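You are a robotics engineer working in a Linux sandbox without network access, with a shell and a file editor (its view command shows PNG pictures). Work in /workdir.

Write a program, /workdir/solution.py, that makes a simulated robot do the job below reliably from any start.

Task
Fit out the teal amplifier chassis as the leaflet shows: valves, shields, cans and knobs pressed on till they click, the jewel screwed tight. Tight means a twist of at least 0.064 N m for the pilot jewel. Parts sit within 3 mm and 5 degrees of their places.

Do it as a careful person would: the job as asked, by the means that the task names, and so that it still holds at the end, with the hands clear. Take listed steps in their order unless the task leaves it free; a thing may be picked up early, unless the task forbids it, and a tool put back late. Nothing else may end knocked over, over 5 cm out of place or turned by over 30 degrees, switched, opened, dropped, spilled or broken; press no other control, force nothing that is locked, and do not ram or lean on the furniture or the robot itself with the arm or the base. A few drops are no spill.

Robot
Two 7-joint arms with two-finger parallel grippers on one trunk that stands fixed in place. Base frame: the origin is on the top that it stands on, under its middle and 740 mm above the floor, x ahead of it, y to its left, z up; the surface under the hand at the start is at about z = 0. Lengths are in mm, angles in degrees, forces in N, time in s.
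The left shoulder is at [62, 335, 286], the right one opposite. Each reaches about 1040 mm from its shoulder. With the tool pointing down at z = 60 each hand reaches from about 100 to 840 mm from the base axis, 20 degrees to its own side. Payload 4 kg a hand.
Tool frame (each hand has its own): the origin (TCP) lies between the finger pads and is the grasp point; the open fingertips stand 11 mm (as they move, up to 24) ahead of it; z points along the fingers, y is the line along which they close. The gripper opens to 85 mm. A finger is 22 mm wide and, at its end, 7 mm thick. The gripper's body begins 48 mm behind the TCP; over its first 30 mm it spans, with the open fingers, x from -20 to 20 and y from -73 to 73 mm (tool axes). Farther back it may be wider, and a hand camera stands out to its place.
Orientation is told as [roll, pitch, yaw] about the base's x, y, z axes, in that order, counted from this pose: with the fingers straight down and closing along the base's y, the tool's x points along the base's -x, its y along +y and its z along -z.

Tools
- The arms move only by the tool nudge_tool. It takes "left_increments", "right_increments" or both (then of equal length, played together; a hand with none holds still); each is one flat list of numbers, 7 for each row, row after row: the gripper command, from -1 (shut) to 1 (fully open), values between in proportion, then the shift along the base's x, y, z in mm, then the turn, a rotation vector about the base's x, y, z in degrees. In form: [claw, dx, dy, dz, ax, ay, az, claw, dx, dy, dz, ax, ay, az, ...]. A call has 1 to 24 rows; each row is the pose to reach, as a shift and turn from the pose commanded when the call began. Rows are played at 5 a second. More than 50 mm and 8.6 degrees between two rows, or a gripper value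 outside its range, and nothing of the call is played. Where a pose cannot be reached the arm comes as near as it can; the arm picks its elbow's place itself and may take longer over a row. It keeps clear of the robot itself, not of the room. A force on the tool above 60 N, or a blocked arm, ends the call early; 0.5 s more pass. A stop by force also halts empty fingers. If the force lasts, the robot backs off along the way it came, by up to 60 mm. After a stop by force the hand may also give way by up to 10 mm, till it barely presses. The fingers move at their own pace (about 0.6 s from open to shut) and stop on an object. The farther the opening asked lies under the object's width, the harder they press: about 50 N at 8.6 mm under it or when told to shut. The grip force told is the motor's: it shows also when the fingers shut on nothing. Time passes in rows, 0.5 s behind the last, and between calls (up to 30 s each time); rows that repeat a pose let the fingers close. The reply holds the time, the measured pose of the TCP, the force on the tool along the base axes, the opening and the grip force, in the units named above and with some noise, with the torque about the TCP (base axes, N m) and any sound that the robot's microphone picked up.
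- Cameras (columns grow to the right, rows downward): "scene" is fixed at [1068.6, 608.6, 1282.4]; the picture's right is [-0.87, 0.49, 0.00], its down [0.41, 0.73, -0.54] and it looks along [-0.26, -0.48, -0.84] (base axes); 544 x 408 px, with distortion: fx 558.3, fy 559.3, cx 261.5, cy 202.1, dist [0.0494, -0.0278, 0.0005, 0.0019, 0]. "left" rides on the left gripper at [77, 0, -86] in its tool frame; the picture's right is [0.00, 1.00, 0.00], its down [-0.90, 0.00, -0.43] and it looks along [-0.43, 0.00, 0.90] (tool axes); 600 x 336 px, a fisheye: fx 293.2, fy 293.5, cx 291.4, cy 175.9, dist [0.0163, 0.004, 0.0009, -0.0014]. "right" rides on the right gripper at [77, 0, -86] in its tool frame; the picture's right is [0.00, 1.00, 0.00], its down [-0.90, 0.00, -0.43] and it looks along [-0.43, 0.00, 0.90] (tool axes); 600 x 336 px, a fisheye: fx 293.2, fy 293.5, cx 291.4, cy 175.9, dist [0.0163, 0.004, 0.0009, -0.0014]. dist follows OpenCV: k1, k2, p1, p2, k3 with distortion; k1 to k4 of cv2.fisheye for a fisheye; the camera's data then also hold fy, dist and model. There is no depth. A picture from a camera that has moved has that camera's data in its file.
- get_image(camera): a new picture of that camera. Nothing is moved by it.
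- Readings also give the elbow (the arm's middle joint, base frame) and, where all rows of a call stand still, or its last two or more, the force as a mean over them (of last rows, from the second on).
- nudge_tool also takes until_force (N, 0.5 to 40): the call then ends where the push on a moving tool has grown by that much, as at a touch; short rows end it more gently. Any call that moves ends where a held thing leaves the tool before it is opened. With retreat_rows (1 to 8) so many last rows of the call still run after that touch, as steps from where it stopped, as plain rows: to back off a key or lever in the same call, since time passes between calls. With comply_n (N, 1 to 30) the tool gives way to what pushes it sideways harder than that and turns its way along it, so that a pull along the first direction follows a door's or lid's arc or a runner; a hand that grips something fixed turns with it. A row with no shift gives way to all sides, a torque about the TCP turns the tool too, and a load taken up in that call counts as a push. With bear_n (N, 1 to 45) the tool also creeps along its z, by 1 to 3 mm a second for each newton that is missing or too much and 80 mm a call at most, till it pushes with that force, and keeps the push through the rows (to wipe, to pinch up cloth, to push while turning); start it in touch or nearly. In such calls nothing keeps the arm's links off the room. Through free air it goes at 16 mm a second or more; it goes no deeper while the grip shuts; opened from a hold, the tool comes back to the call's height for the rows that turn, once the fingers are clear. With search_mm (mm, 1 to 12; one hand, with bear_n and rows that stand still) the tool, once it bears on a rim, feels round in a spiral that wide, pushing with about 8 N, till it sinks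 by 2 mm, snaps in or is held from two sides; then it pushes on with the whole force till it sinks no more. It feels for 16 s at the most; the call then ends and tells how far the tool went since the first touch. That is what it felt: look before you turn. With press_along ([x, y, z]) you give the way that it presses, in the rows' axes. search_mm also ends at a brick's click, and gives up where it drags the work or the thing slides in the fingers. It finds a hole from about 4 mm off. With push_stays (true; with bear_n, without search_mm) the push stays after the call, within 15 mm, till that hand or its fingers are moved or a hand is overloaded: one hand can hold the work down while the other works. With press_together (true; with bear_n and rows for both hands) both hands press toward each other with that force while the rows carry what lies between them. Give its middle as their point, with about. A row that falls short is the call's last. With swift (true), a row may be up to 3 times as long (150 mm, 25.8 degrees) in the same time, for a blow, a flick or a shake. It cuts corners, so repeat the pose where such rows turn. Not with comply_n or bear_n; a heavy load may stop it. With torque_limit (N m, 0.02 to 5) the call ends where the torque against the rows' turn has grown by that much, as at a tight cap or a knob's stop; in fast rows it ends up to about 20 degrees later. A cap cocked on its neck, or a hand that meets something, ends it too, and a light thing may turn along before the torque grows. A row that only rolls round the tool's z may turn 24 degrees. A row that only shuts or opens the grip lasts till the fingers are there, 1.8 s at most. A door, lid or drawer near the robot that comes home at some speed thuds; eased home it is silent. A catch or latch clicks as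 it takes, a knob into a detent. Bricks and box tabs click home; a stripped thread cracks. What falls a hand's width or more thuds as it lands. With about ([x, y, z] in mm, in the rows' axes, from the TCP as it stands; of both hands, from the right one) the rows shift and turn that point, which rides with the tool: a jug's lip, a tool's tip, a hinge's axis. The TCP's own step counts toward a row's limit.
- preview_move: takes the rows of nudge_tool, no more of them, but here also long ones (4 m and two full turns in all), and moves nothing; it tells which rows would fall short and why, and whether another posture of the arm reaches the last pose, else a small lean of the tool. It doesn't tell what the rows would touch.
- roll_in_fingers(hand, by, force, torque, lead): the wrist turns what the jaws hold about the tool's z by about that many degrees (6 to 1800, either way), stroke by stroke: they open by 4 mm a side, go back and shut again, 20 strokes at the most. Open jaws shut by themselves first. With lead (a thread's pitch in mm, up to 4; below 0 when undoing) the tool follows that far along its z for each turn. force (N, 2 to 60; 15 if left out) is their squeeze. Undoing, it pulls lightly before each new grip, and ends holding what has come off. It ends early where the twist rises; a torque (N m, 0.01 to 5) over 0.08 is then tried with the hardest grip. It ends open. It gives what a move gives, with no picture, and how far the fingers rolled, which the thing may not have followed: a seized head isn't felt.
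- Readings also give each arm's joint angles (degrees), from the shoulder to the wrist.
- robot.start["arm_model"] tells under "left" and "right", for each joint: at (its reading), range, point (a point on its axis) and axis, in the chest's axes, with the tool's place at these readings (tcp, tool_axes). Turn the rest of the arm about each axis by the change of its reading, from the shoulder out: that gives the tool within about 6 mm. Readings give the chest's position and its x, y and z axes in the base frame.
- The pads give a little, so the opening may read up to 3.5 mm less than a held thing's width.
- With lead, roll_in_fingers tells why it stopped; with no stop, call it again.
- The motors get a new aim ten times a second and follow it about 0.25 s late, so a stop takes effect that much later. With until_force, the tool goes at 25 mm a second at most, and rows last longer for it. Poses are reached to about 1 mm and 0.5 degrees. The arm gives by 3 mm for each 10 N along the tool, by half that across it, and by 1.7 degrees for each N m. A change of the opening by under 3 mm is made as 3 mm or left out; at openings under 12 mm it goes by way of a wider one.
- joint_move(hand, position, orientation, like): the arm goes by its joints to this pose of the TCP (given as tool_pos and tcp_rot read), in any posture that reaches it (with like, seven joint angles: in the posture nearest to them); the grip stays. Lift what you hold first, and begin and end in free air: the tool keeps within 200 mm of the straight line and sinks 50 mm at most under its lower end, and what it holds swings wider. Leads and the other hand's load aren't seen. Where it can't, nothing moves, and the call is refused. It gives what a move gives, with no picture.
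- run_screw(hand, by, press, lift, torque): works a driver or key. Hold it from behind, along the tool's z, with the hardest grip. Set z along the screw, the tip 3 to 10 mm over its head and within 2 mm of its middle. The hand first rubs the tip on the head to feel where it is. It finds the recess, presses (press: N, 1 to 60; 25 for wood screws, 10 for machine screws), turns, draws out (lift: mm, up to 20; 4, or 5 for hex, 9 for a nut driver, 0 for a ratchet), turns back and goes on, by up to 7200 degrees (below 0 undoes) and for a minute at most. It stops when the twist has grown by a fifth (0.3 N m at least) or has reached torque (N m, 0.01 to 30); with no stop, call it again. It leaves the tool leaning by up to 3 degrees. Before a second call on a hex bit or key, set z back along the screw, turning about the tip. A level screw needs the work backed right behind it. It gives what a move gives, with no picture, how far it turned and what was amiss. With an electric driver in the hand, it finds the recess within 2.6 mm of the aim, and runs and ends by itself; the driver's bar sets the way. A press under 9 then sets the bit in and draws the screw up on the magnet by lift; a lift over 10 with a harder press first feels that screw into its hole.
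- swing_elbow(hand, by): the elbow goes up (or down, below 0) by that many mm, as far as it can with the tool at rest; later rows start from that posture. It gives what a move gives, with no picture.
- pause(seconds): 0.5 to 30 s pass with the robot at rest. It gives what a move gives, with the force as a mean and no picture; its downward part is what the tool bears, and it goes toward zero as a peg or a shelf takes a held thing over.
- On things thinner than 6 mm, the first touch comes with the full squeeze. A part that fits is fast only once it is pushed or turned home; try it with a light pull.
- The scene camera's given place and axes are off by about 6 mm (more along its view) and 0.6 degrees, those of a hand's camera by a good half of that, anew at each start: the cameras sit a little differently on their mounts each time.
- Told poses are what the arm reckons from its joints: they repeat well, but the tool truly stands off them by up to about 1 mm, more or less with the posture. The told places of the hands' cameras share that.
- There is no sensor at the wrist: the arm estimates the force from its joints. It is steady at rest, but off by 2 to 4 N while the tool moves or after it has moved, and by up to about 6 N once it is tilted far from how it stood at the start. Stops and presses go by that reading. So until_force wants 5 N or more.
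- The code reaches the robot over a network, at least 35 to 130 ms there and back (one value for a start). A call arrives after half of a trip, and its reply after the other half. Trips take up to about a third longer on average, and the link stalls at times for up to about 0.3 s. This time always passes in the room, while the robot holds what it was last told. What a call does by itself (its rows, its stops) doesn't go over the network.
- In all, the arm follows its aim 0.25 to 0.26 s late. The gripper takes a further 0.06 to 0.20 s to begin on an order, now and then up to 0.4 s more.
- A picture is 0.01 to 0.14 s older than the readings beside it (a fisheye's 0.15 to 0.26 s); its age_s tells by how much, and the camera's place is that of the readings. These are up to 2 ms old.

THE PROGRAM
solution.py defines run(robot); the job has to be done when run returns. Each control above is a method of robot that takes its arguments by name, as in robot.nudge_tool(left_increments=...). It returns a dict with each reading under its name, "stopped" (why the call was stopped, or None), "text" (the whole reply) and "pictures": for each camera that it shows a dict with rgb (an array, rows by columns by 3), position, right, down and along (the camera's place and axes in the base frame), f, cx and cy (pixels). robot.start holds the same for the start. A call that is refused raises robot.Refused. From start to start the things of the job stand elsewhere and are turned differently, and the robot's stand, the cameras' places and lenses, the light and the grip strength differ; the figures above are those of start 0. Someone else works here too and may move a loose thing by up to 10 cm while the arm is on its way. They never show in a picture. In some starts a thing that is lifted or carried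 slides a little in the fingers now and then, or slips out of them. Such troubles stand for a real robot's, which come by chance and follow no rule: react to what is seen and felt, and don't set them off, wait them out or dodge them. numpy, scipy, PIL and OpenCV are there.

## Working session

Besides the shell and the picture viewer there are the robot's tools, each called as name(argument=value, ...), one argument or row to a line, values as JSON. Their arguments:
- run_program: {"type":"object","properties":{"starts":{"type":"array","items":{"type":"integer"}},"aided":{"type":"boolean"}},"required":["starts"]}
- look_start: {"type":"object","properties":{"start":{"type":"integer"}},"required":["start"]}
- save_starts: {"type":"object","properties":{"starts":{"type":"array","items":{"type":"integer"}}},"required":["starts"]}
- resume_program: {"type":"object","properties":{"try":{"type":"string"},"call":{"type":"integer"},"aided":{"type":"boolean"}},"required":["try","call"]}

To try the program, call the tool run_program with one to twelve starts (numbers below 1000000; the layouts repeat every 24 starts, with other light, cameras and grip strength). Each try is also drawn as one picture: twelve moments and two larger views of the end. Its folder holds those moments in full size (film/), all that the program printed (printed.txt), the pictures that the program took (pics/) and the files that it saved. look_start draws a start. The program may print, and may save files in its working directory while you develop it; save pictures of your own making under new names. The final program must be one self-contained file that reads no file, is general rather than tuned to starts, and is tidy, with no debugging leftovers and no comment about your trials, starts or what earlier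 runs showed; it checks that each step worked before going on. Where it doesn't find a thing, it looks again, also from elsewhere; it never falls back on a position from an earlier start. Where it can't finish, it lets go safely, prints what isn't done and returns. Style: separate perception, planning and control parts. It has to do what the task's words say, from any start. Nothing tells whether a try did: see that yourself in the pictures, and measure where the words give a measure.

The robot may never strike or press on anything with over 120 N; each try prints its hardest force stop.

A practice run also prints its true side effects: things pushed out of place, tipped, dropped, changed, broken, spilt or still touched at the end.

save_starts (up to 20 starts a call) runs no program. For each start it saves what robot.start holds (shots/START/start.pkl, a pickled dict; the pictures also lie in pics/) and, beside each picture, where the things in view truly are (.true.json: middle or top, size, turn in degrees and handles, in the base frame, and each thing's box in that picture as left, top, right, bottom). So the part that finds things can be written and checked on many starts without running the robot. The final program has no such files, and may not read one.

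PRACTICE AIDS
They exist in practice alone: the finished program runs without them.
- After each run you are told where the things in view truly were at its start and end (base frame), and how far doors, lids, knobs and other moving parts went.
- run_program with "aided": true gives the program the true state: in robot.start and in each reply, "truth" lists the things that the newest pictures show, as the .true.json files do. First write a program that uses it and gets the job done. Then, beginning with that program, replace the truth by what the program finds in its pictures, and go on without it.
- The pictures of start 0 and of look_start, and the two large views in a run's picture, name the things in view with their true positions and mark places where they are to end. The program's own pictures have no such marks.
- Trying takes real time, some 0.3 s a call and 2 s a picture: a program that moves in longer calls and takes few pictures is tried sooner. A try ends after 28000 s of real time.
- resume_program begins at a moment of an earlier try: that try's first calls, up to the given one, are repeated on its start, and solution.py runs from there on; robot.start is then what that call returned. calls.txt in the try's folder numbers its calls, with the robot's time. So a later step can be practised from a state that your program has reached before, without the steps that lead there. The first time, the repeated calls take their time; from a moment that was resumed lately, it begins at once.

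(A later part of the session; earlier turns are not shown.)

run_program(
  starts=[0],
  aided=true,
)

```text
start 0: the program ran to its end; ended at 2210 s after 1064 calls; force stops 2, the hardest at 64 N; side effects: none; picture: runs/016_start0/film.png
truly, at the start (base frame, mm): valve amplifier chassis middle [580.0, 24.0, 62.0], turned 13.0 degrees; small valve middle [463.0, 369.0, 10.0], turned 87.0 degrees; small valve middle [671.0, 194.0, 22.0], turned 172.0 degrees; small valve middle [679.0, 272.0, 22.0], turned 97.0 degrees; valve shield middle [618.0, 274.0, 25.0], turned 146.0 degrees; valve shield middle [624.0, 328.0, 25.0], turned -59.0 degrees; valve shield middle [450.0, -268.0, 25.0], turned 153.0 degrees; power valve middle [510.0, -462.0, 18.0], turned 136.0 degrees; power valve middle [539.0, 382.0, 18.0], turned 92.0 degrees; rectifier valve middle [614.0, -441.0, 16.0], turned -83.0 degrees; capacitor can middle [567.0, -335.0, 28.0], turned -75.0 degrees; capacitor can middle [689.0, -451.0, 16.0], turned -179.0 degrees; control knob middle [749.0, -433.0, 16.0], turned -127.0 degrees; control knob middle [727.0, -292.0, 22.0], turned -12.0 degrees; control knob middle [497.0, 266.0, 22.0], turned 31.0 degrees; control knob middle [691.0, 371.0, 12.0], turned -179.0 degrees
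truly, at the end (base frame, mm): valve amplifier chassis middle [578.0, 20.0, 62.0], turned 13.0 degrees; small valve middle [597.0, -51.0, 67.0], turned 56.0 degrees; valve shield middle [578.0, 22.0, 88.0], turned 51.0 degrees; valve shield middle [698.0, 50.0, 89.0], turned 131.0 degrees; valve shield middle [638.0, 37.0, 89.0], turned -97.0 degrees; power valve middle [641.0, 103.0, 105.0], turned -98.0 degrees; power valve middle [575.0, 87.0, 105.0], turned 17.0 degrees; rectifier valve middle [508.0, 71.0, 98.0], turned 94.0 degrees; capacitor can middle [509.0, -1.0, 88.0], turned -107.0 degrees; capacitor can middle [443.0, -17.0, 88.0], turned -79.0 degrees; control knob middle [689.0, -122.0, 24.0], turned -38.0 degrees; control knob middle [544.0, -52.0, 70.0], turned 97.0 degrees; control knob middle [725.0, -9.0, 70.0], turned -92.0 degrees; control knob middle [691.0, 371.0, 12.0], turned -179.0 degrees; pilot jewel middle [457.0, -77.0, 73.0], turned -161.0 degrees; red patch lead middle [600.0, -496.0, 3.0]
re 3.6 lean 0 grip 0 merit 9.0 -> ('UP', [634.0, 201.0, 22.0])
[871 t1833]   held err [0.8, 1.5, 0.5] tilt 0/0 | seen foot moved [-0.2, 0.0, -0.6] 0 ev 16
[874 t1840]   held err [-1.0, 0.6, -0.2] tilt 0/0 | seen
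[885 t1859] PICK left control knob [636.0, 201.0, 22.0] err [0.5, 0.5, -0.0] tilt 0/0 sure 3.6 lean 0 grip 0 merit 9.0 -> ('UP', [634.0, 201.0, 22.0])
[893 t1873]   held err [0.5, 1.4, -0.0] tilt 0/0 | seen
[895 t1875]   held err [0.1, 1.3, 0.5] tilt 0/0 | seen
[906 t1896] PICK left control knob [634.0, 199.0, 22.0] err [0.0, 0.0, 0.0] tilt 0/0 sure 1.0 lean 15 grip 15 merit 12.4 -> SEAT
[913 t1907]   held err [-0.6, 0.8, 0.3] tilt 0/0 | seen
[915 t1911]   held err [-0.3, 1.3, -0.5] tilt 0/0 | seen
[931 t1936]   touches 8 [73.9,-62.0,71.7] [72.7,-62.7,72.0] [75.0,-62.0,71.7] [73.7,-63.1,71.8] [73.7,-60.4,71.9] [74.6,-63.2,71.7] [74.7,-61.6,71.7] [71.6,-63.1,70.9]
[932 t1939]   press 28 foot [74.9, -62.9, 69.0] [-6.0, 4.0, 19.0] []
[933 t1943]   press 40 foot [74.9, -62.9, 66.8] [-20.0, 10.0, 43.0] []
[935 t1946]   touches 1 [74.9,-62.9,66.7]
[936 t1948]   press 28 foot [75.1, -63.0, 66.8] [-12.0, 7.0, 24.0] []
[937 t1952]   press 40 foot [75.2, -63.1, 66.6] [-27.0, 14.0, 52.0] []
[939 t1954]   touches 1 [75.2,-63.4,66.5]
[940 t1958]   press 28 foot [75.1, -63.5, 66.5] [-13.0, 7.0, 26.0] []
[941 t1961]   press 40 foot [75.2, -63.6, 66.4] [-27.0, 14.0, 52.0] []
control knob: the part did not click
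[942 t1962]   RECOVER []
control knob: the part slipped out
[957 t2015]   RECOVER []
[964 t2028] PICK right control knob [749.0, -435.0, 15.0] err [0.1, -0.9, -1.4] tilt 33/37 sure 3.1 lean 8 grip 30 merit 12.6 -> SEAT
[971 t2040]   held err [0.2, -1.9, -1.8] tilt 33/37 | seen foot moved [0.3, -0.0, 0.4] 0 ev 43
control knob: the arm fell short
[976 t2054]   RECOVER []
[979 t2058]   held err [5.6, 9.7, -4.7] tilt 0/92 | seen
[990 t2080] PICK right control knob [664.0, -24.0, 71.0] err [0.0, 0.0, 0.0] tilt 0/0 sure 1.0 lean 15 grip 15 merit 12.5 -> SEAT
[999 t2097]   held err [0.0, 0.3, -0.1] tilt 0/1 | seen
[1001 t2101]   held err [-0.4, 0.2, -0.1] tilt 0/1 | seen
[1059 t2195]   touches 29 [137.0,-62.0,71.7] [136.1,-61.5,71.5] [134.9,-61.4,71.7] .. [138.5,-59.7,71.5] [138.0,-64.1,71.6] [134.2,-60.1,71.4] [134.0,-64.5,61.0]
[1060 t2198]   press 28 foot [134.1, -64.6, 60.5] [-16.0, -10.0, 28.0] []
[1061 t2202]   press 40 foot [134.1, -64.7, 59.7] [-1.0, -3.0, 5.0] ['heard: snap']
Not fitted: pilot jewel, control knob, control knob
cpu 136 calls 1064 pics 244
```

```bash
cd /workdir && cut -c1-200 runs/016_start0/printed.txt | sed 's/ t[0-9]*\]/]/; s/foot moved//' | head -125 | grep -v "held err"; grep -n "force on the tool\b.*60\|above" runs/016_start0/calls.txt | head -3
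```

```text
[91] chassis [579.6, 23.0] 13.4 7 ['cap', 'cap', 'con', 'con', 'con', 'con', 'pil', 'pow', 'pow', 'rec', 'sma', 'sma', 'sma', 'tes', 'tes', 'tes', 'tes', 'tes', 'tes', 'tes', 'tes', 'val', 'val',
[100] PICK right rectifier valve [615.0, -442.0, 16.0] err [0.5, -0.9, 0.0] tilt 90/93 sure 3.7 lean 15 grip 90 merit 5.3 -> ('LIE', [560.0, -175.0, 28.0])
[125] PICK left rectifier valve [561.0, -166.0, 28.0] err [0.2, 2.3, -0.0] tilt 90/91 sure 3.5 lean 60 grip 30 merit 10.7 -> SEAT
[138]   touches 1 [-55.4,66.9,60.3]
[139]   press 28 foot [-55.2, 67.2, 55.0] [2.0, 6.0, 18.0] ['heard: snap']
[149] PICK left power valve [538.0, 384.0, 18.0] err [-0.6, 2.3, 0.5] tilt 90/91 sure 3.4 lean 30 grip 60 merit 10.4 -> SEAT
[163]   touches 1 [12.3,67.2,67.3]
[164]   press 28 foot [12.2, 67.1, 62.4] [-1.0, 6.0, 13.0] []
[165]   press 40 foot [12.5, 66.9, 57.7] [-6.0, 14.0, 32.0] ['heard: snap']
[176] PICK right power valve [509.0, -463.0, 19.0] err [-0.7, -1.1, 0.5] tilt 90/93 sure 3.9 lean 45 grip 45 merit 10.5 -> SEAT
[189]   touches 1 [81.0,66.2,67.6]
[190]   press 28 foot [80.4, 67.7, 61.9] [-2.0, -6.0, 12.0] []
[191]   press 40 foot [80.6, 68.2, 57.1] [-8.0, -15.0, 27.0] ['heard: snap']
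[199] PICK right small valve [678.0, 271.0, 22.0] err [-1.2, -1.0, 0.0] tilt 90/90 sure 3.8 lean 45 grip 45 merit 8.2 -> SEAT
small valve: something is in the fingers' way
[203]   RECOVER [('right', "stopped in row 12 (right hand): the force on the tool changed by as much as was asked; the commanded pose now lies on the row's line, as far along as the tool got")]
[211] PICK left small valve [669.0, 237.0, 22.0] err [-1.6, -0.6, -0.0] tilt 90/89 sure 2.9 lean 0 grip 90 merit 5.4 -> ('LIE', [724.0, 291.0, 22.0])
[232] PICK left small valve [726.0, 290.0, 22.0] err [0.0, 0.0, 0.0] tilt 89/89 sure 1.0 lean 29 grip 60 merit 9.3 -> SEAT
[247]   touches 1 [1.0,3.0,62.8]
[248]   press 28 foot [1.2, 3.1, 57.0] [-5.0, 2.0, 15.0] ['heard: snap']
[257] PICK left small valve [672.0, 194.0, 22.0] err [0.0, 0.0, 0.0] tilt 91/91 sure 1.0 lean 1 grip 90 merit 6.1 -> ('LIE', [694.0, 231.0, 22.0])
[278] PICK right small valve [695.0, 228.0, 22.0] err [-0.8, -1.2, 0.0] tilt 90/91 sure 3.7 lean 45 grip 45 merit 8.6 -> SEAT
[296]   touches 4 [63.0,2.8,65.1] [61.6,0.6,66.0] [62.6,3.0,65.0] [62.8,2.2,64.9]
[297]   press 28 foot [62.9, 2.9, 58.7] [-4.0, -8.0, 13.0] ['heard: snap']
[307] PICK left small valve [463.0, 369.0, 10.0] err [0.0, 0.0, 0.0] tilt 90/90 sure 1.0 lean 30 grip 60 merit 4.1 -> ('UP', [709.0, 261.0, 40.0])
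[328] PICK left small valve [710.0, 260.0, 40.0] err [0.0, 0.0, 0.0] tilt 0/0 sure 1.0 lean 15 grip 15 merit 12.6 -> SEAT
[347]   touches 4 [124.9,3.2,65.2] [124.0,2.5,66.1] [123.6,0.3,65.4] [125.1,3.0,64.7]
[348]   press 28 foot [124.9, 3.1, 57.9] [-0.0, 3.0, 15.0] ['heard: snap']
[358] PICK left valve shield [618.0, 274.0, 25.0] err [0.0, 0.0, 0.0] tilt 90/90 sure 1.0 lean 30 grip 60 merit 9.7 -> SEAT
[371]   touches 1 [-0.3,2.3,63.9]
[372]   press 28 foot [1.0, 1.9, 63.7] [-8.0, 2.0, 23.0] []
[373]   press 40 foot [4.3, 2.8, 55.5] [-13.0, 2.0, 35.0] []
[375]   touches 1 [4.0,2.6,55.6]
[376]   press 28 foot [4.1, 2.8, 55.6] [-7.0, 2.0, 34.0] []
[377]   press 40 foot [4.5, 2.9, 55.5] [-17.0, 1.0, 56.0] []
[379]   touches 1 [4.2,2.9,55.5]
[380]   press 28 foot [5.2, 3.0, 55.1] [-9.0, 1.0, 24.0] []
[381]   press 40 foot [5.6, 3.0, 55.0] [-21.0, 4.0, 50.0] []
valve shield: the part did not click
[382]   RECOVER []
[396] PICK right valve shield [631.0, -133.0, 43.0] err [-0.7, -0.5, -0.0] tilt 0/0 sure 2.2 lean 15 grip 15 merit 13.8 -> SEAT
[412]   touches 2 [-0.1,1.5,65.1] [1.8,2.7,58.4]
[413]   press 28 foot [2.0, 2.8, 58.4] [-2.0, -2.0, 3.0] []
[414]   press 40 foot [1.8, 2.8, 56.8] [-16.0, -11.0, 34.0] ['heard: snap']
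[423] PICK right valve shield [450.0, -269.0, 25.0] err [-0.5, -0.9, 0.5] tilt 90/90 sure 1.8 lean 30 grip 60 merit 6.5 -> SEAT
[436]   touches 1 [62.8,2.1,59.5]
[437]   press 28 foot [63.5, 3.2, 58.0] [-8.0, -10.0, 23.0] ['heard: snap']
[450] PICK left valve shield [624.0, 328.0, 25.0] err [0.0, 0.0, 0.0] tilt 90/90 sure 1.0 lean 30 grip 60 merit 6.3 -> ('UP', [664.0, 216.0, 43.0])
[471] PICK left valve shield [666.0, 215.0, 43.0] err [0.6, -0.0, 0.0] tilt 0/0 sure 3.1 lean 15 grip 15 merit 12.7 -> SEAT
[486]   touches 2 [124.2,2.2,65.0] [124.9,2.6,58.4]
[487]   press 28 foot [125.7, 2.6, 57.1] [-10.0, 6.0, 25.0] ['heard: snap']
[497] PICK right capacitor can [688.0, -451.0, 16.0] err [-0.7, 0.5, -0.3] tilt 90/91 sure 3.8 lean 30 grip 60 merit 10.1 -> SEAT
[510]   touches 1 [-139.0,-2.9,59.8]
[511]   press 28 foot [-138.5, -2.2, 59.5] [-3.0, -8.0, 27.0] []
[512]   press 40 foot [-138.2, -1.5, 57.7] [-7.0, -19.0, 54.0] ['heard: snap']
[521] PICK right capacitor can [567.0, -335.0, 28.0] err [0.2, -0.2, -0.2] tilt 90/91 sure 3.6 lean 33 grip 60 merit 5.8 -> SEAT
[533]   touches 1 [-70.6,-3.4,60.4]
[534]   press 28 foot [-70.6, -3.3, 60.0] [-5.0, -13.0, 30.0] []
[535]   press 40 foot [-70.4, -2.2, 49.2] [-7.0, -18.0, 40.0] ['heard: snap']
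[546] PICK right pilot jewel [615.0, -262.0, 23.0]  sure 3.5 lean 0 grip 0 merit 12.6 -> SEAT
[554]   held  | seen  [0.1, 0.0, 0.2] 0 ev 28
[556]   held  | seen  [0.0, -0.0, 0.2] 0 ev 25
[562]   touches 3 [-140.2,-65.6,68.1] [-139.9,-67.6,68.0] [-138.9,-63.9,62.3]
[563]   roll [459.3, -71.6, 127.9] ['fingers rolled: 100.0'] the force on the tool changed by as much as was asked; the commanded pose is now the measured one
[564]   roll [458.9, -71.0, 129.9] ['fingers rolled: 0.0'] the jaws are shut, and hold nothing
[565]   roll [458.9, -71.0, 129.9] ['fingers rolled: 0.0'] the jaws are shut, and hold nothing
[566]   roll [458.9, -71.0, 129.9] ['fingers rolled: 0.0'] the jaws are shut, and hold nothing
[567]   roll [458.9, -71.0, 129.9] ['fingers rolled: 0.0'] the jaws are shut, and hold nothing
[568]   roll [458.9, -71.0, 129.9] ['fingers rolled: 0.0'] the jaws are shut, and hold nothing
[569]   roll [458.9, -71.0, 129.9] ['fingers rolled: 0.0'] the jaws are shut, and hold nothing
[570]   roll [458.9, -71.0, 129.9] ['fingers rolled: 0.0'] the jaws are shut, and hold nothing
[571]   roll [458.9, -71.0, 129.9] ['fingers rolled: 0.0'] the jaws are shut, and hold nothing
[572]   roll [458.9, -71.0, 129.9] ['fingers rolled: 0.0'] the jaws are shut, and hold nothing
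[573]   roll [458.9, -71.0, 129.9] ['fingers rolled: 0.0'] the jaws are shut, and hold nothing
[574]   roll [458.9, -71.0, 129.9] ['fingers rolled: 0.0'] the jaws are shut, and hold nothing
pilot jewel: the jewel did not come tight
[574]   RECOVER [('right', 'the jaws are shut, and hold nothing')]
pilot jewel: no part is at hand
[627]   RECOVER []
[635] PICK right pilot jewel [461.0, -70.0, 73.0]  sure 3.1 lean 3 grip 15 merit 13.5 -> SEAT
[643]   held  | seen  [0.2, -0.0, 0.8] 0 ev 26
[648]   held  | seen  [0.3, 0.0, 0.6] 1 ev 18
[666]   touches 9 [-142.2,-67.9,68.7] [-141.5,-69.3,68.8] [-142.7,-67.1,69.0] .. [-142.1,-67.6,69.5] [-142.5,-66.9,69.5] [-142.1,-67.1,69.8] [-142.1,-67.0,70.0]
[667]   roll [458.7, -66.8, 106.6] ['fingers rolled: 17.0'] the grip shut on nothing
[668]   roll [458.7, -66.8, 106.7] ['fingers rolled: 0.0'] the grip shut on nothing
[669]   roll [458.7, -66.8, 106.7] ['fingers rolled: 0.0'] the jaws are shut, and hold nothing
[670]   roll [458.7, -66.8, 106.7] ['fingers rolled: 0.0'] the jaws are shut, and hold nothing
[671]   roll [458.7, -66.8, 106.7] ['fingers rolled: 0.0'] the jaws are shut, and hold nothing
[672]   roll [458.7, -66.8, 106.7] ['fingers rolled: 0.0'] the jaws are shut, and hold nothing
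[673]   roll [458.7, -66.8, 106.7] ['fingers rolled: 0.0'] the jaws are shut, and hold nothing
```

```bash
cd /workdir; ls; wc -l src/*.py; tail -5 nets/n5.log; ps aux | grep python | head
```

```text
build.py
data
dev
nets
pics
runs
shots
solution.py
src
start0
tmp
   244 src/a_models.py
    46 src/b1_camera.py
    55 src/b2_network.py
   134 src/b3_view.py
   135 src/b4_fit.py
   109 src/b5_bench.py
    67 src/c_kinematics.py
    98 src/d1_routes.py
    67 src/d2_grasps.py
    76 src/d3_planner.py
    99 src/e_control.py
   276 src/f_job.py
   959 src/z_weights.py
  2365 total
7250 2620 ce 0.4129 off 4.49 axis 0.392
7500 2706 ce 0.4173 off 4.44 axis 0.386
7750 2788 ce 0.4115 off 4.45 axis 0.386
8000 2876 ce 0.4075 off 4.36 axis 0.375
8250 2965 ce 0.4066 off 4.38 axis 0.379
agent    24095  0.0  0.0   4320  2668 ?        S    10:42   0:00 grep python
```

```bash
cd /workdir; cat src/a_models.py src/b1_camera.py src/b2_network.py src/b3_view.py
```

```text
"""Fit out the valve amplifier chassis as its leaflet shows.

The file has five parts: models of the things, perception, planning, control and the job itself.
The table of the segmentation network's weights closes it. Lengths are in mm, angles in degrees,
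forces in N. Poses are 4 x 4 matrices in the base frame.
"""
import base64
import contextlib
import functools
import itertools
import lzma
from dataclasses import dataclass, field

import cv2
import numpy as np
from scipy.optimize import least_squares
from scipy.spatial.transform import Rotation

# ======================================================================================
# Models
# ======================================================================================

UP = np.array([0.0, 0.0, 1.0])
TOOL_DOWN = np.diag([-1.0, 1.0, -1.0])


def unit(v):
    v = np.asarray(v, float)
    return v / np.maximum(np.linalg.norm(v, axis=-1, keepdims=True), 1e-9)


def dot(a, b):
    return np.sum(a * b, axis=-1)


def angle_between(a, b):
    return np.degrees(np.arccos(np.clip(dot(unit(a), unit(b)), -1, 1)))


def wrap(angle):
    return (angle + 180) % 360 - 180


def heading_of(vector):
    return np.degrees(np.arctan2(vector[..., 1], vector[..., 0]))


def turn(axis, angle):
    """Rotation matrices about an axis; the angle may be an array."""
    vectors = np.asarray(angle, float)[..., None] * unit(axis)
    return Rotation.from_rotvec(vectors.reshape(-1, 3), degrees=True).as_matrix().reshape(vectors.shape + (3,))


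def turn_vector(rotation):
    return Rotation.from_matrix(rotation).as_rotvec(degrees=True)


def pose_of(position, rotation):
    position, rotation = np.asarray(position, float), np.asarray(rotation, float)
    pose = np.zeros(np.broadcast_shapes(position.shape[:-1], rotation.shape[:-2]) + (4, 4))
    pose[..., :3, :3], pose[..., :3, 3], pose[..., 3, 3] = rotation, position, 1
    return pose


def shifted(pose, offset):
    return pose_of(pose[..., :3, 3] + offset, pose[..., :3, :3])


def apply(pose, points):
    return np.asarray(points, float) @ np.swapaxes(pose[..., :3, :3], -1, -2) + pose[..., None, :3, 3]


def frame_along(axis):
    """A rotation whose z is the axis and whose y is level."""
    level = np.cross(UP, axis)
    y = unit(level) if np.linalg.norm(level) > 1e-6 else np.array([0.0, 1.0, 0.0])
    return np.stack([np.cross(y, axis), y, axis], axis=-1)


@dataclass(frozen=True, eq=False)
class Kind:
    """A solid of revolution: convex pieces, each a list of (height over the foot, radius)."""
    name: str
    pieces: tuple
    plug: float = 0.0
    hold: tuple = (0.0, 0.0)
    width: float = 0.0

    @property
    def length(self):
        return self.pieces[-1][-1][0]

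    @property
    def radius(self):
        return max(r for piece in self.pieces for _, r in piece)


RECTIFIER = Kind("rectifier valve", (((0, 9), (11, 9)), ((11, 16.3), (31, 16.3)),
                                     ((31, 15.6), (67, 15.6), (73, 12.5), (77.5, 7), (79, 2))), 11, (11, 68), 32)
POWER_VALVE = Kind("power valve", (((0, 9), (11, 9)), ((11, 18.5), (31, 18.5)),
                                   ((31, 18), (78, 18), (85, 14.5), (91, 8), (93, 2))), 11, (11, 80), 37)
SMALL_VALVE = Kind("small valve", (((0, 5.5), (7, 5.5)), ((7, 9.8), (45, 9.8), (50, 7.5), (53, 3), (55, 0.8))),
                   7, (7, 46), 20)
SHIELD = Kind("valve shield", (((0, 13.4), (62, 13.4)),), 0, (0, 62), 27)
CAN = Kind("capacitor can", (((0, 9), (11, 9)), ((11, 15.7), (59, 15.7))), 11, (11, 59), 31.5)
KNOB = Kind("control knob", (((0, 13.3), (3, 13.3)), ((3, 11.6), (20, 10.8))), 0, (3, 20), 24)
JEWEL = Kind("pilot jewel", (((0, 11), (13, 11)), ((13, 9.6), (17, 9.2), (20.5, 5.5), (22, 1))), 0, (0, 15), 23)
BIG_SOCKET = Kind("big socket", (((0, 16.6),),))
SMALL_SOCKET = Kind("small socket", (((0, 11.3),),))
SHAFT = Kind("shaft", (((0, 6), (3, 6)), ((3, 3), (15, 3))))
STUD = Kind("stud", (((0, 10), (3, 10)), ((3, 4.5), (11, 4.5))))
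BIG_RING = Kind("big holder ring", (((0, 19), (12, 19)),))
SMALL_RING = Kind("small holder ring", (((0, 15.5), (8, 15.5)),))
LEAD_PLUG = Kind("test lead's plug", (((0, 2.5), (15, 5.5)), ((15, 7.3), (49, 7.3)), ((49, 3.2), (79, 3.2))))
PART_KINDS = (RECTIFIER, POWER_VALVE, SMALL_VALVE, SHIELD, CAN, KNOB, JEWEL)
KINDS = PART_KINDS + (BIG_SOCKET, SMALL_SOCKET, SHAFT, STUD, BIG_RING, SMALL_RING, LEAD_PLUG)
MOUNT_FOOT = {BIG_SOCKET: 69.0, SMALL_SOCKET: 65.0, SHAFT: 57.0, STUD: 57.0}


@dataclass(eq=False)
class Body:
    """A thing of some kind in its place; the axis runs from its foot to its top."""
    kind: Kind
    centre: np.ndarray
    axis: np.ndarray = field(default_factory=UP.copy)
    sureness: float = 0.0
    evidence: int = 0

    def at(self, height):
        return self.centre + (np.asarray(height, float)[..., None] - self.kind.length / 2) * self.axis

    @property
    def tilt(self):
        return float(angle_between(self.axis, UP))

    @property
    def frame(self):
        return pose_of(self.centre, frame_along(self.axis))

    def overlaps(self, other):
        """Whether two bodies lie so deep in each other that they cannot both be there."""
        own, others = (body.at(np.linspace(0.25, 0.75, 7) * body.kind.length) for body in (self, other))
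        return np.linalg.norm(own[:, None] - others, axis=-1).min() < 0.6 * (self.kind.radius + other.kind.radius)

    def moved(self, pose):
        return Body(self.kind, apply(pose, [self.centre])[0], pose[:3, :3] @ self.axis)


def level_pose(x, y, yaw):
    return pose_of(np.stack(np.broadcast_arrays(x, y, 0.0), axis=-1), turn(UP, yaw))


def standing(kind, foot):
    return Body(kind, np.asarray(foot, float) + UP * kind.length / 2)


def lying(kind, point, heading):
    return Body(kind, np.asarray(point, float) + UP * kind.width / 2, turn(UP, heading)[:, 0])


class Obstacles:
    """Boxes, given as (pose, half size), and bodies, with the distance of spheres from them."""

    def __init__(self, boxes=(), bodies=()):
        self.solids = [(pose, np.asarray(half, float)) for pose, half in boxes]
        for body in bodies:
            for piece in body.kind.pieces:
                low, high = piece[0][0], piece[-1][0]
                self.solids.append((pose_of(body.at((low + high) / 2), frame_along(body.axis)),
                                    np.array([max(r for _, r in piece), (high - low) / 2])))

    def distances(self, centres, radii, enough=15.0):
        """Each sphere's distance from the nearest solid, up to `enough`."""
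        points = np.ascontiguousarray(centres.reshape(-1, 3).T, np.float32)
        radii = np.broadcast_to(radii, centres.shape[:-1]).astype(np.float32).ravel()
        result = np.full(len(radii), enough, np.float32)
        low, high = (points - radii).min(axis=1, initial=np.inf), (points + radii).max(axis=1, initial=-np.inf)
        for pose, half in self.solids:
            middle, bound = pose[:3, 3], abs(pose[:3, :3]) @ (half if len(half) == 3 else half[[0, 0, 1]]) + enough
            if np.all(middle + bound > low) and np.all(middle - bound < high):
                near = np.flatnonzero(points[2] - radii < np.float32(middle[2] + bound[2]))
                for k in (0, 1):
                    near = near[abs(points[k, near] - middle[k]) - radii[near] < bound[k]]
                local = abs(pose[:3, :3].T @ (points[:, near] - middle[:, None]))
                out = (local if len(half) == 3 else np.array([np.hypot(*local[:2]), local[2]])) - half[:, None]
                distance = np.linalg.norm(np.maximum(out, 0), axis=0) + np.minimum(out.max(axis=0), 0)
                result[near] = np.minimum(result[near], distance - radii[near])
        return result.reshape(centres.shape[:-1])

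    def gap(self, poses, spheres, enough=15.0):
        """For each pose, the least distance of the spheres (x, y, z, radius) that ride with it."""
        return self.distances(apply(poses, spheres[:, :3]), spheres[:, 3], enough).min(axis=-1)


BOARD_TOP = 12.0
DECK_TOP = 57.0
# Boxes of the chassis in its own frame, as (middle, half size): the deck and two transformers.
CHASSIS_BOXES = (((0, 0, 34.5), (185, 100, 22.5)), ((-139, 68, 84.5), (32, 23, 27.5)), ((148.5, 68, 84.5), (25, 23, 27.5)))


@dataclass(frozen=True)
class Place:
    """A place on the deck: the part that goes there, the mount that takes it, and the seated foot's height."""
    kind: Kind
    mount: Kind
    xy: tuple
    seat: float

    @property
    def rim(self):
        """How high over its seat the part stands when it misses the mount's mouth."""
        return MOUNT_FOOT[self.mount] + self.mount.length - self.seat

    @property
    def seated(self):
        return standing(self.kind, (*self.xy, self.seat))


SMALL_XY = ((0, 2), (62, 2), (124, 2))
LEAFLET_STEPS = (
    (Place(RECTIFIER, BIG_SOCKET, (-56, 66), 58),) + tuple(Place(POWER_VALVE, BIG_SOCKET, (x, 66), 58) for x in (12, 80)),
    tuple(Place(SMALL_VALVE, SMALL_SOCKET, xy, 58) for xy in SMALL_XY),
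    tuple(Place(SHIELD, SMALL_SOCKET, xy, 57) for xy in SMALL_XY),
    tuple(Place(CAN, BIG_SOCKET, (x, -4), 58) for x in (-140, -72)),
    (Place(JEWEL, STUD, (-140, -66), 59.5),) + tuple(Place(KNOB, SHAFT, (x, -62), 60) for x in (-50, 12, 74, 136)),
)
MOUNTS = {place.xy: standing(place.mount, (*place.xy, MOUNT_FOOT[place.mount])) for step in LEAFLET_STEPS for place in step}

# The board in its own frame: half its size and the rings that it carries.
BOARD_HALF = (158.0, 379.0, 6.0)
BOARD_RINGS = [standing(BIG_RING if y < 0 or (x, y) == (-115, 260) else SMALL_RING, (x, y, BOARD_TOP))
               for x in (-115, -40) for y in (-335, -260, 260, 335)]
LEAFLET_HALF, LEAFLET_LEAN = (6.0, 211.0, 148.5), 27.0
LEAD_THICKNESS = 4.0

FULL_OPENING = 85.0
PAD_LENGTH = 37.5
PAD_HALF_WIDTH = 11.0
CAMERA_IN_TOOL = pose_of([77, 0, -86], np.array([[0, 1, 0], [-0.9029, 0, -0.4298], [-0.4298, 0, 0.9029]]).T)


def tip_ahead(opening):
    """How far the fingertips stand ahead of the TCP; the fingers swing on 57 mm links."""
    return 24.3 - 57 + np.sqrt(57 ** 2 - (opening / 2 - 5.4) ** 2)


# ======================================================================================
# Perception
# ======================================================================================

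def small_pose(values):
    """A pose from a shift and a rotation vector."""
    return pose_of(values[:3], Rotation.from_rotvec(values[3:], degrees=True).as_matrix())


class Fisheye:
    """The lens of a hand camera; points and rays are in the camera's axes."""

    def __init__(self, picture):
        self.focal = np.array([picture["f"], picture["fy"]])
        self.middle = np.array([picture["cx"], picture["cy"]])
        self.terms = np.append(picture["dist"][::-1], 1)

    def project(self, points):
        off_axis = np.arctan2(np.linalg.norm(points[..., :2], axis=-1), points[..., 2])
        bent = off_axis * np.polyval(self.terms, off_axis ** 2)
        return unit(points[..., :2]) * bent[..., None] * self.focal + self.middle

    def rays(self, pixels):
        flat = (pixels - self.middle) / self.focal
        off_axis = bent = np.linalg.norm(flat, axis=-1, keepdims=True)
        for _ in range(5):
            off_axis = bent / np.polyval(self.terms, off_axis ** 2)
        return np.concatenate([unit(flat) * np.sin(off_axis), np.cos(off_axis)], axis=-1)


def finger_mask(lens, mount, opening, shape):
    """The pixels that the hand's own fingers may cover."""
    tip, half = tip_ahead(opening), opening / 2
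    blocks = ([(x, half + y, tip - back) for x in (-12, 12) for y, back in ((-0.5, -1), (8, -1), (15, 7), (-0.5, 39), (15, 39))],
              [(x, half + y, tip - back) for x in (-15, 15) for y, back in ((-1, 36), (16, 32), (30, 42), (32, 56), (0, 56))],
              [(x, y, z) for x in (-20, 20) for y, z in ((half - 1, tip - 38), (half + 12, tip - 38), (4, -70), (30, -70))],
              [(x, y, z) for x in (-12, 12) for y, z in ((half + 28, tip - 42), (half, tip - 50), (30, -80),
                                                         (62 + opening / 7, -62 - opening / 5))])
    mask = np.zeros(shape, np.uint8)
    for block in blocks:
        for side in (1, -1):
            corners = apply(np.linalg.inv(CAMERA_IN_TOOL @ mount), np.array(block) * [1, side, 1])
            cv2.fillConvexPoly(mask, cv2.convexHull(np.round(lens.project(corners)).astype(np.int32)), 1)
    return cv2.dilate(mask, np.ones((5, 5))) > 0


# The network is a small U-net. A layer adds to its input ("same"), halves the picture ("down") or
# doubles it ("up"), and has so many filters, each of which is used in four quarter turns.
LAYERS = (("same", 8), ("down", 12), ("same", 12), ("down", 16), ("same", 16), ("down", 20), ("same", 20), ("same", 20),
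          ("up", 16), ("same", 16), ("up", 12), ("same", 12), ("up", 8), ("same", 8), ("same", 8))
CLASSES = ("background",) + KINDS + ("leaflet", "cloth")


@functools.cache
def network_filters():
    """The filters and biases: of the first layer, of LAYERS, and of the four outputs from coarse to fine."""
    widths = [8] + [width for _, width in LAYERS]
    shapes = [(4, 4, 3, 1, 8)] + [(3, 3, a, 4, b) for a, b in itertools.pairwise(widths)]
    shapes += [(1, 1, width, 4, len(CLASSES) + 3) for width in (20, 16, 12, 8)]
    data, offset, filters = lzma.decompress(base64.b85decode("".join(WEIGHTS.split()))), 0, []
    for shape in shapes:
        numbers = np.frombuffer(data, "<f4", 1 + shape[-1], offset)
        steps = np.frombuffer(data, np.int8, int(np.prod(shape)), offset + numbers.nbytes)
        offset += numbers.nbytes + steps.nbytes
        copies = [np.rot90(np.roll(steps.reshape(shape) * numbers[0], k, 3), k) for k in range(4)]
        filters.append((np.stack(copies, axis=-1).reshape(*shape[:2], -1, 4 * shape[-1]), np.repeat(numbers[1:], 4)))
    return filters


def convolve(maps, weights, bias, stride=1):
    padded = np.pad(maps, ((1, 1), (1, 1), (0, 0)))
    rows, columns = maps.shape[:2]
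    result = np.tile(bias, (rows // stride, columns // stride, 1))
    for i, j in np.ndindex(weights.shape[:2]):
        result += padded[i:i + rows:stride, j:j + columns:stride] @ weights[i, j]
    return result


def segment(rgb):
    """For each cell of 2 x 2 pixels: the chance of each class, the way to its thing's middle and that thing's axis."""
    filters = network_filters()
    outputs = iter(filters[-4:])
    maps, skipped, total = convolve((np.sqrt(rgb / np.float32(255)) - 0.6) * 4, *filters[0], stride=2), [], 0
    for (step, _), layer in zip(LAYERS, filters[1:]):
        active = np.maximum(maps, 0)
        if step == "same":
            maps = maps + convolve(active, *layer)
        elif step == "down":
            skipped.append(maps)
            maps = convolve(cv2.resize(active, None, fx=0.5, fy=0.5), *layer)
        else:
            total = cv2.resize(total + active @ next(outputs)[0][0, 0], None, fx=2, fy=2)
            maps = skipped.pop() + convolve(active, *layer).repeat(2, axis=0).repeat(2, axis=1)
    weights, bias = next(outputs)
    total = (total + np.maximum(maps, 0) @ weights[0, 0] + bias).reshape(*maps.shape[:2], -1, 4)
    levels = total[..., :-2, :].mean(axis=-1)
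    arrows = (total[..., -2:, [0, 3]] - total[..., -2:, [2, 1]]) / 2
    odds = np.exp(levels[..., :-1] - levels[..., :-1].max(axis=-1, keepdims=True))
    return odds / odds.sum(axis=-1, keepdims=True), arrows[..., 0, :] * 8, np.dstack([arrows[..., 1, :], levels[..., -1]])


PIXELS_PER_MM = 1.5


@dataclass(eq=False)
class Camera:
    """A hand camera. The mount is its true pose in its told one."""
    mount: np.ndarray = field(default_factory=lambda: np.eye(4))


@dataclass(eq=False)
class Sighting:
    """A thing in one view: its cells by kind, the ray to its middle and its axis (short where unsure)."""
    view: "View"
    cells: np.ndarray
    local_ray: np.ndarray
    local_axis: np.ndarray

    @property
    def kind(self):
        return KINDS[int(np.argmax(self.cells))]

    @property
    def ray(self):
        return self.view.pose[:3, :3] @ self.local_ray

    @property
    def axis(self):
        return self.view.pose[:3, :3] @ self.local_axis

    def at_height(self, z):
        return self.view.eye + self.ray * (z - self.view.eye[2]) / min(self.ray[2], -0.01)


class View:
    """What the network finds in a hand camera's picture of things that lie at about some distance."""

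    def __init__(self, picture, camera, opening, distance):
        self.camera, self.lens, self.range = camera, Fisheye(picture), 1.7 * distance
        axes = np.column_stack([picture["right"], picture["down"], picture["along"]])
        self.told = pose_of(picture["position"], Rotation.from_matrix(axes).as_matrix())
        rgb = np.ascontiguousarray(picture["rgb"])
        scale = min(PIXELS_PER_MM * distance / picture["f"], 1.4)
        size = [16 * round(pixels * scale / 16) for pixels in rgb.shape[1::-1]]
        self.chance, to_middle, axes = segment(cv2.resize(rgb, size, interpolation=cv2.INTER_AREA if scale < 0.9 else cv2.INTER_LINEAR))
        self.cell = 2 * np.divide(rgb.shape[1::-1], size)
        hidden = finger_mask(self.lens, camera.mount, opening, rgb.shape[:2]) | (cv2.blur(rgb, (5, 5)).max(axis=-1) < 3)
        self.clear = cv2.resize(hidden.astype(np.float32), self.chance.shape[1::-1], interpolation=cv2.INTER_AREA) == 0
        self.clear[[0, -1]] = self.clear[:, [0, -1]] = False
        cells = np.dstack(np.indices(self.clear.shape)[::-1])
        self.part_chance = self.chance[..., 1:1 + len(PART_KINDS)].sum(axis=-1)
        fixture_chance = self.chance[..., 1:1 + len(KINDS)].sum(axis=-1) - self.part_chance
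        self.sightings, self.outlines = [], {}
        for loose, chance, usable in ((True, self.part_chance, self.clear),
                                      (False, fixture_chance, self.clear & (self.part_chance < 0.3))):
            inside = usable & (chance > 0.5)
            self.sightings += self._group((cells + to_middle)[inside], self.chance[inside], axes[inside])
            self.outlines[loose] = self._trace(chance, usable, cells, cells + to_middle)

    @property
    def pose(self):
        return self.told @ self.camera.mount

    @property
    def eye(self):
        return self.pose[:3, 3]

    def _rays(self, cells):
        return self.lens.rays((cells + 0.5) * self.cell - 0.5)

    def _group(self, votes, chances, axes):
        """Things are where many cells agree on a middle."""
        margin = 12
        heap = np.zeros(np.add(self.clear.shape, 2 * margin), np.float32)
        np.add.at(heap, tuple(np.clip(np.round(votes[:, ::-1]).astype(int) + margin, 0, np.subtract(heap.shape, 1)).T), 1)
        heap = cv2.GaussianBlur(heap, (0, 0), 2)
        peaks = np.argwhere((heap == cv2.dilate(heap, np.ones((9, 9)))) & (heap > 0.35))[:, ::-1] - margin
        if not len(peaks):
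            return []
        distances = np.linalg.norm(votes[:, None] - peaks, axis=-1)
        sightings = []
        for k in range(len(peaks)):
            members = (distances.argmin(axis=1) == k) & (distances[:, k] < 7)
            if members.sum() >= 12:
                ray = self._rays(np.median(votes[members], axis=0))
                to_ray = turn(np.cross(UP, ray), angle_between(UP, ray))
                sightings.append(Sighting(self, chances[members, 1:1 + len(KINDS)].sum(axis=0), ray,
                                          to_ray @ axes[members].mean(axis=0)))
        return sightings

    def _trace(self, chance, usable, cells, votes):
        """Rays to where the chance passes one half, and to the middle of the thing that each point belongs to."""
        points, middles = [], []
        for a, b in itertools.permutations((slice(1, None), slice(None, -1))):
            for inner, outer in ((a, b), ((slice(None), a), (slice(None), b))):
                edge = usable[inner] & usable[outer] & (chance[inner] > 0.5) & (chance[outer] <= 0.5)
                share = (chance[inner][edge] - 0.5) / (chance[inner][edge] - chance[outer][edge])
                points.append(cells[inner][edge] + share[:, None] * (cells[outer][edge] - cells[inner][edge]))
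                middles.append(votes[inner][edge])
        return self._rays(np.concatenate(points)), self._rays(np.concatenate(middles))

    def sample(self, values, points):
        """A map's values where points appear, and whether each point is within range and in the picture's clear part."""
        local = (np.asarray(points) - self.eye) @ self.pose[:3, :3]
        cells = np.clip((self.lens.project(local) + 0.5) / self.cell, 0, np.subtract(self.clear.shape[::-1], 1)).astype(int)
        rows, columns = cells[..., 1], cells[..., 0]
        return values[rows, columns], self.clear[rows, columns] & (np.linalg.norm(local, axis=-1) < self.range)

    def chance_of(self, name):
        return self.chance[..., CLASSES.index(name)]

    def outline_near(self, body, reach, most=70):
        """Rays (camera axes) of the outline points that belong to a body and lie within reach of its outline."""
        rays, middles = self.outlines[body.kind in PART_KINDS]
        local = body.moved(np.linalg.inv(self.pose))
        rays = rays[np.linalg.norm(middles * np.linalg.norm(local.centre) - local.centre, axis=1)
                    < reach + 6 + body.kind.length / 6]
        rays = rays[abs(outline_gap(local, np.zeros(3), rays)) < reach]
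        return rays[np.linspace(0, len(rays) - 1, min(len(rays), most)).astype(int)]


def outline_gap(body, eyes, rays):
    """How far each ray passes outside a body's outline; below 0 it meets the body."""
    around = np.linspace(0, 2 * np.pi, 32, endpoint=False)
    across = unit(np.cross(rays, body.axis + 1e-6))
    lengthwise = np.cross(rays, across)
    foot = body.at(0) - eyes
    beside = dot(across, foot)[:, None] * np.cos(around) + dot(lengthwise, foot)[:, None] * np.sin(around)
    rise = (lengthwise @ body.axis)[:, None] * np.sin(around)
    girth = np.sqrt(np.maximum(1 - rise ** 2, 0))
    extents = [functools.reduce(np.maximum, (height * rise + radius * girth for height, radius in piece))
               for piece in body.kind.pieces]
    return np.min([-(beside + extent).min(axis=1) for extent in extents], axis=0)
```

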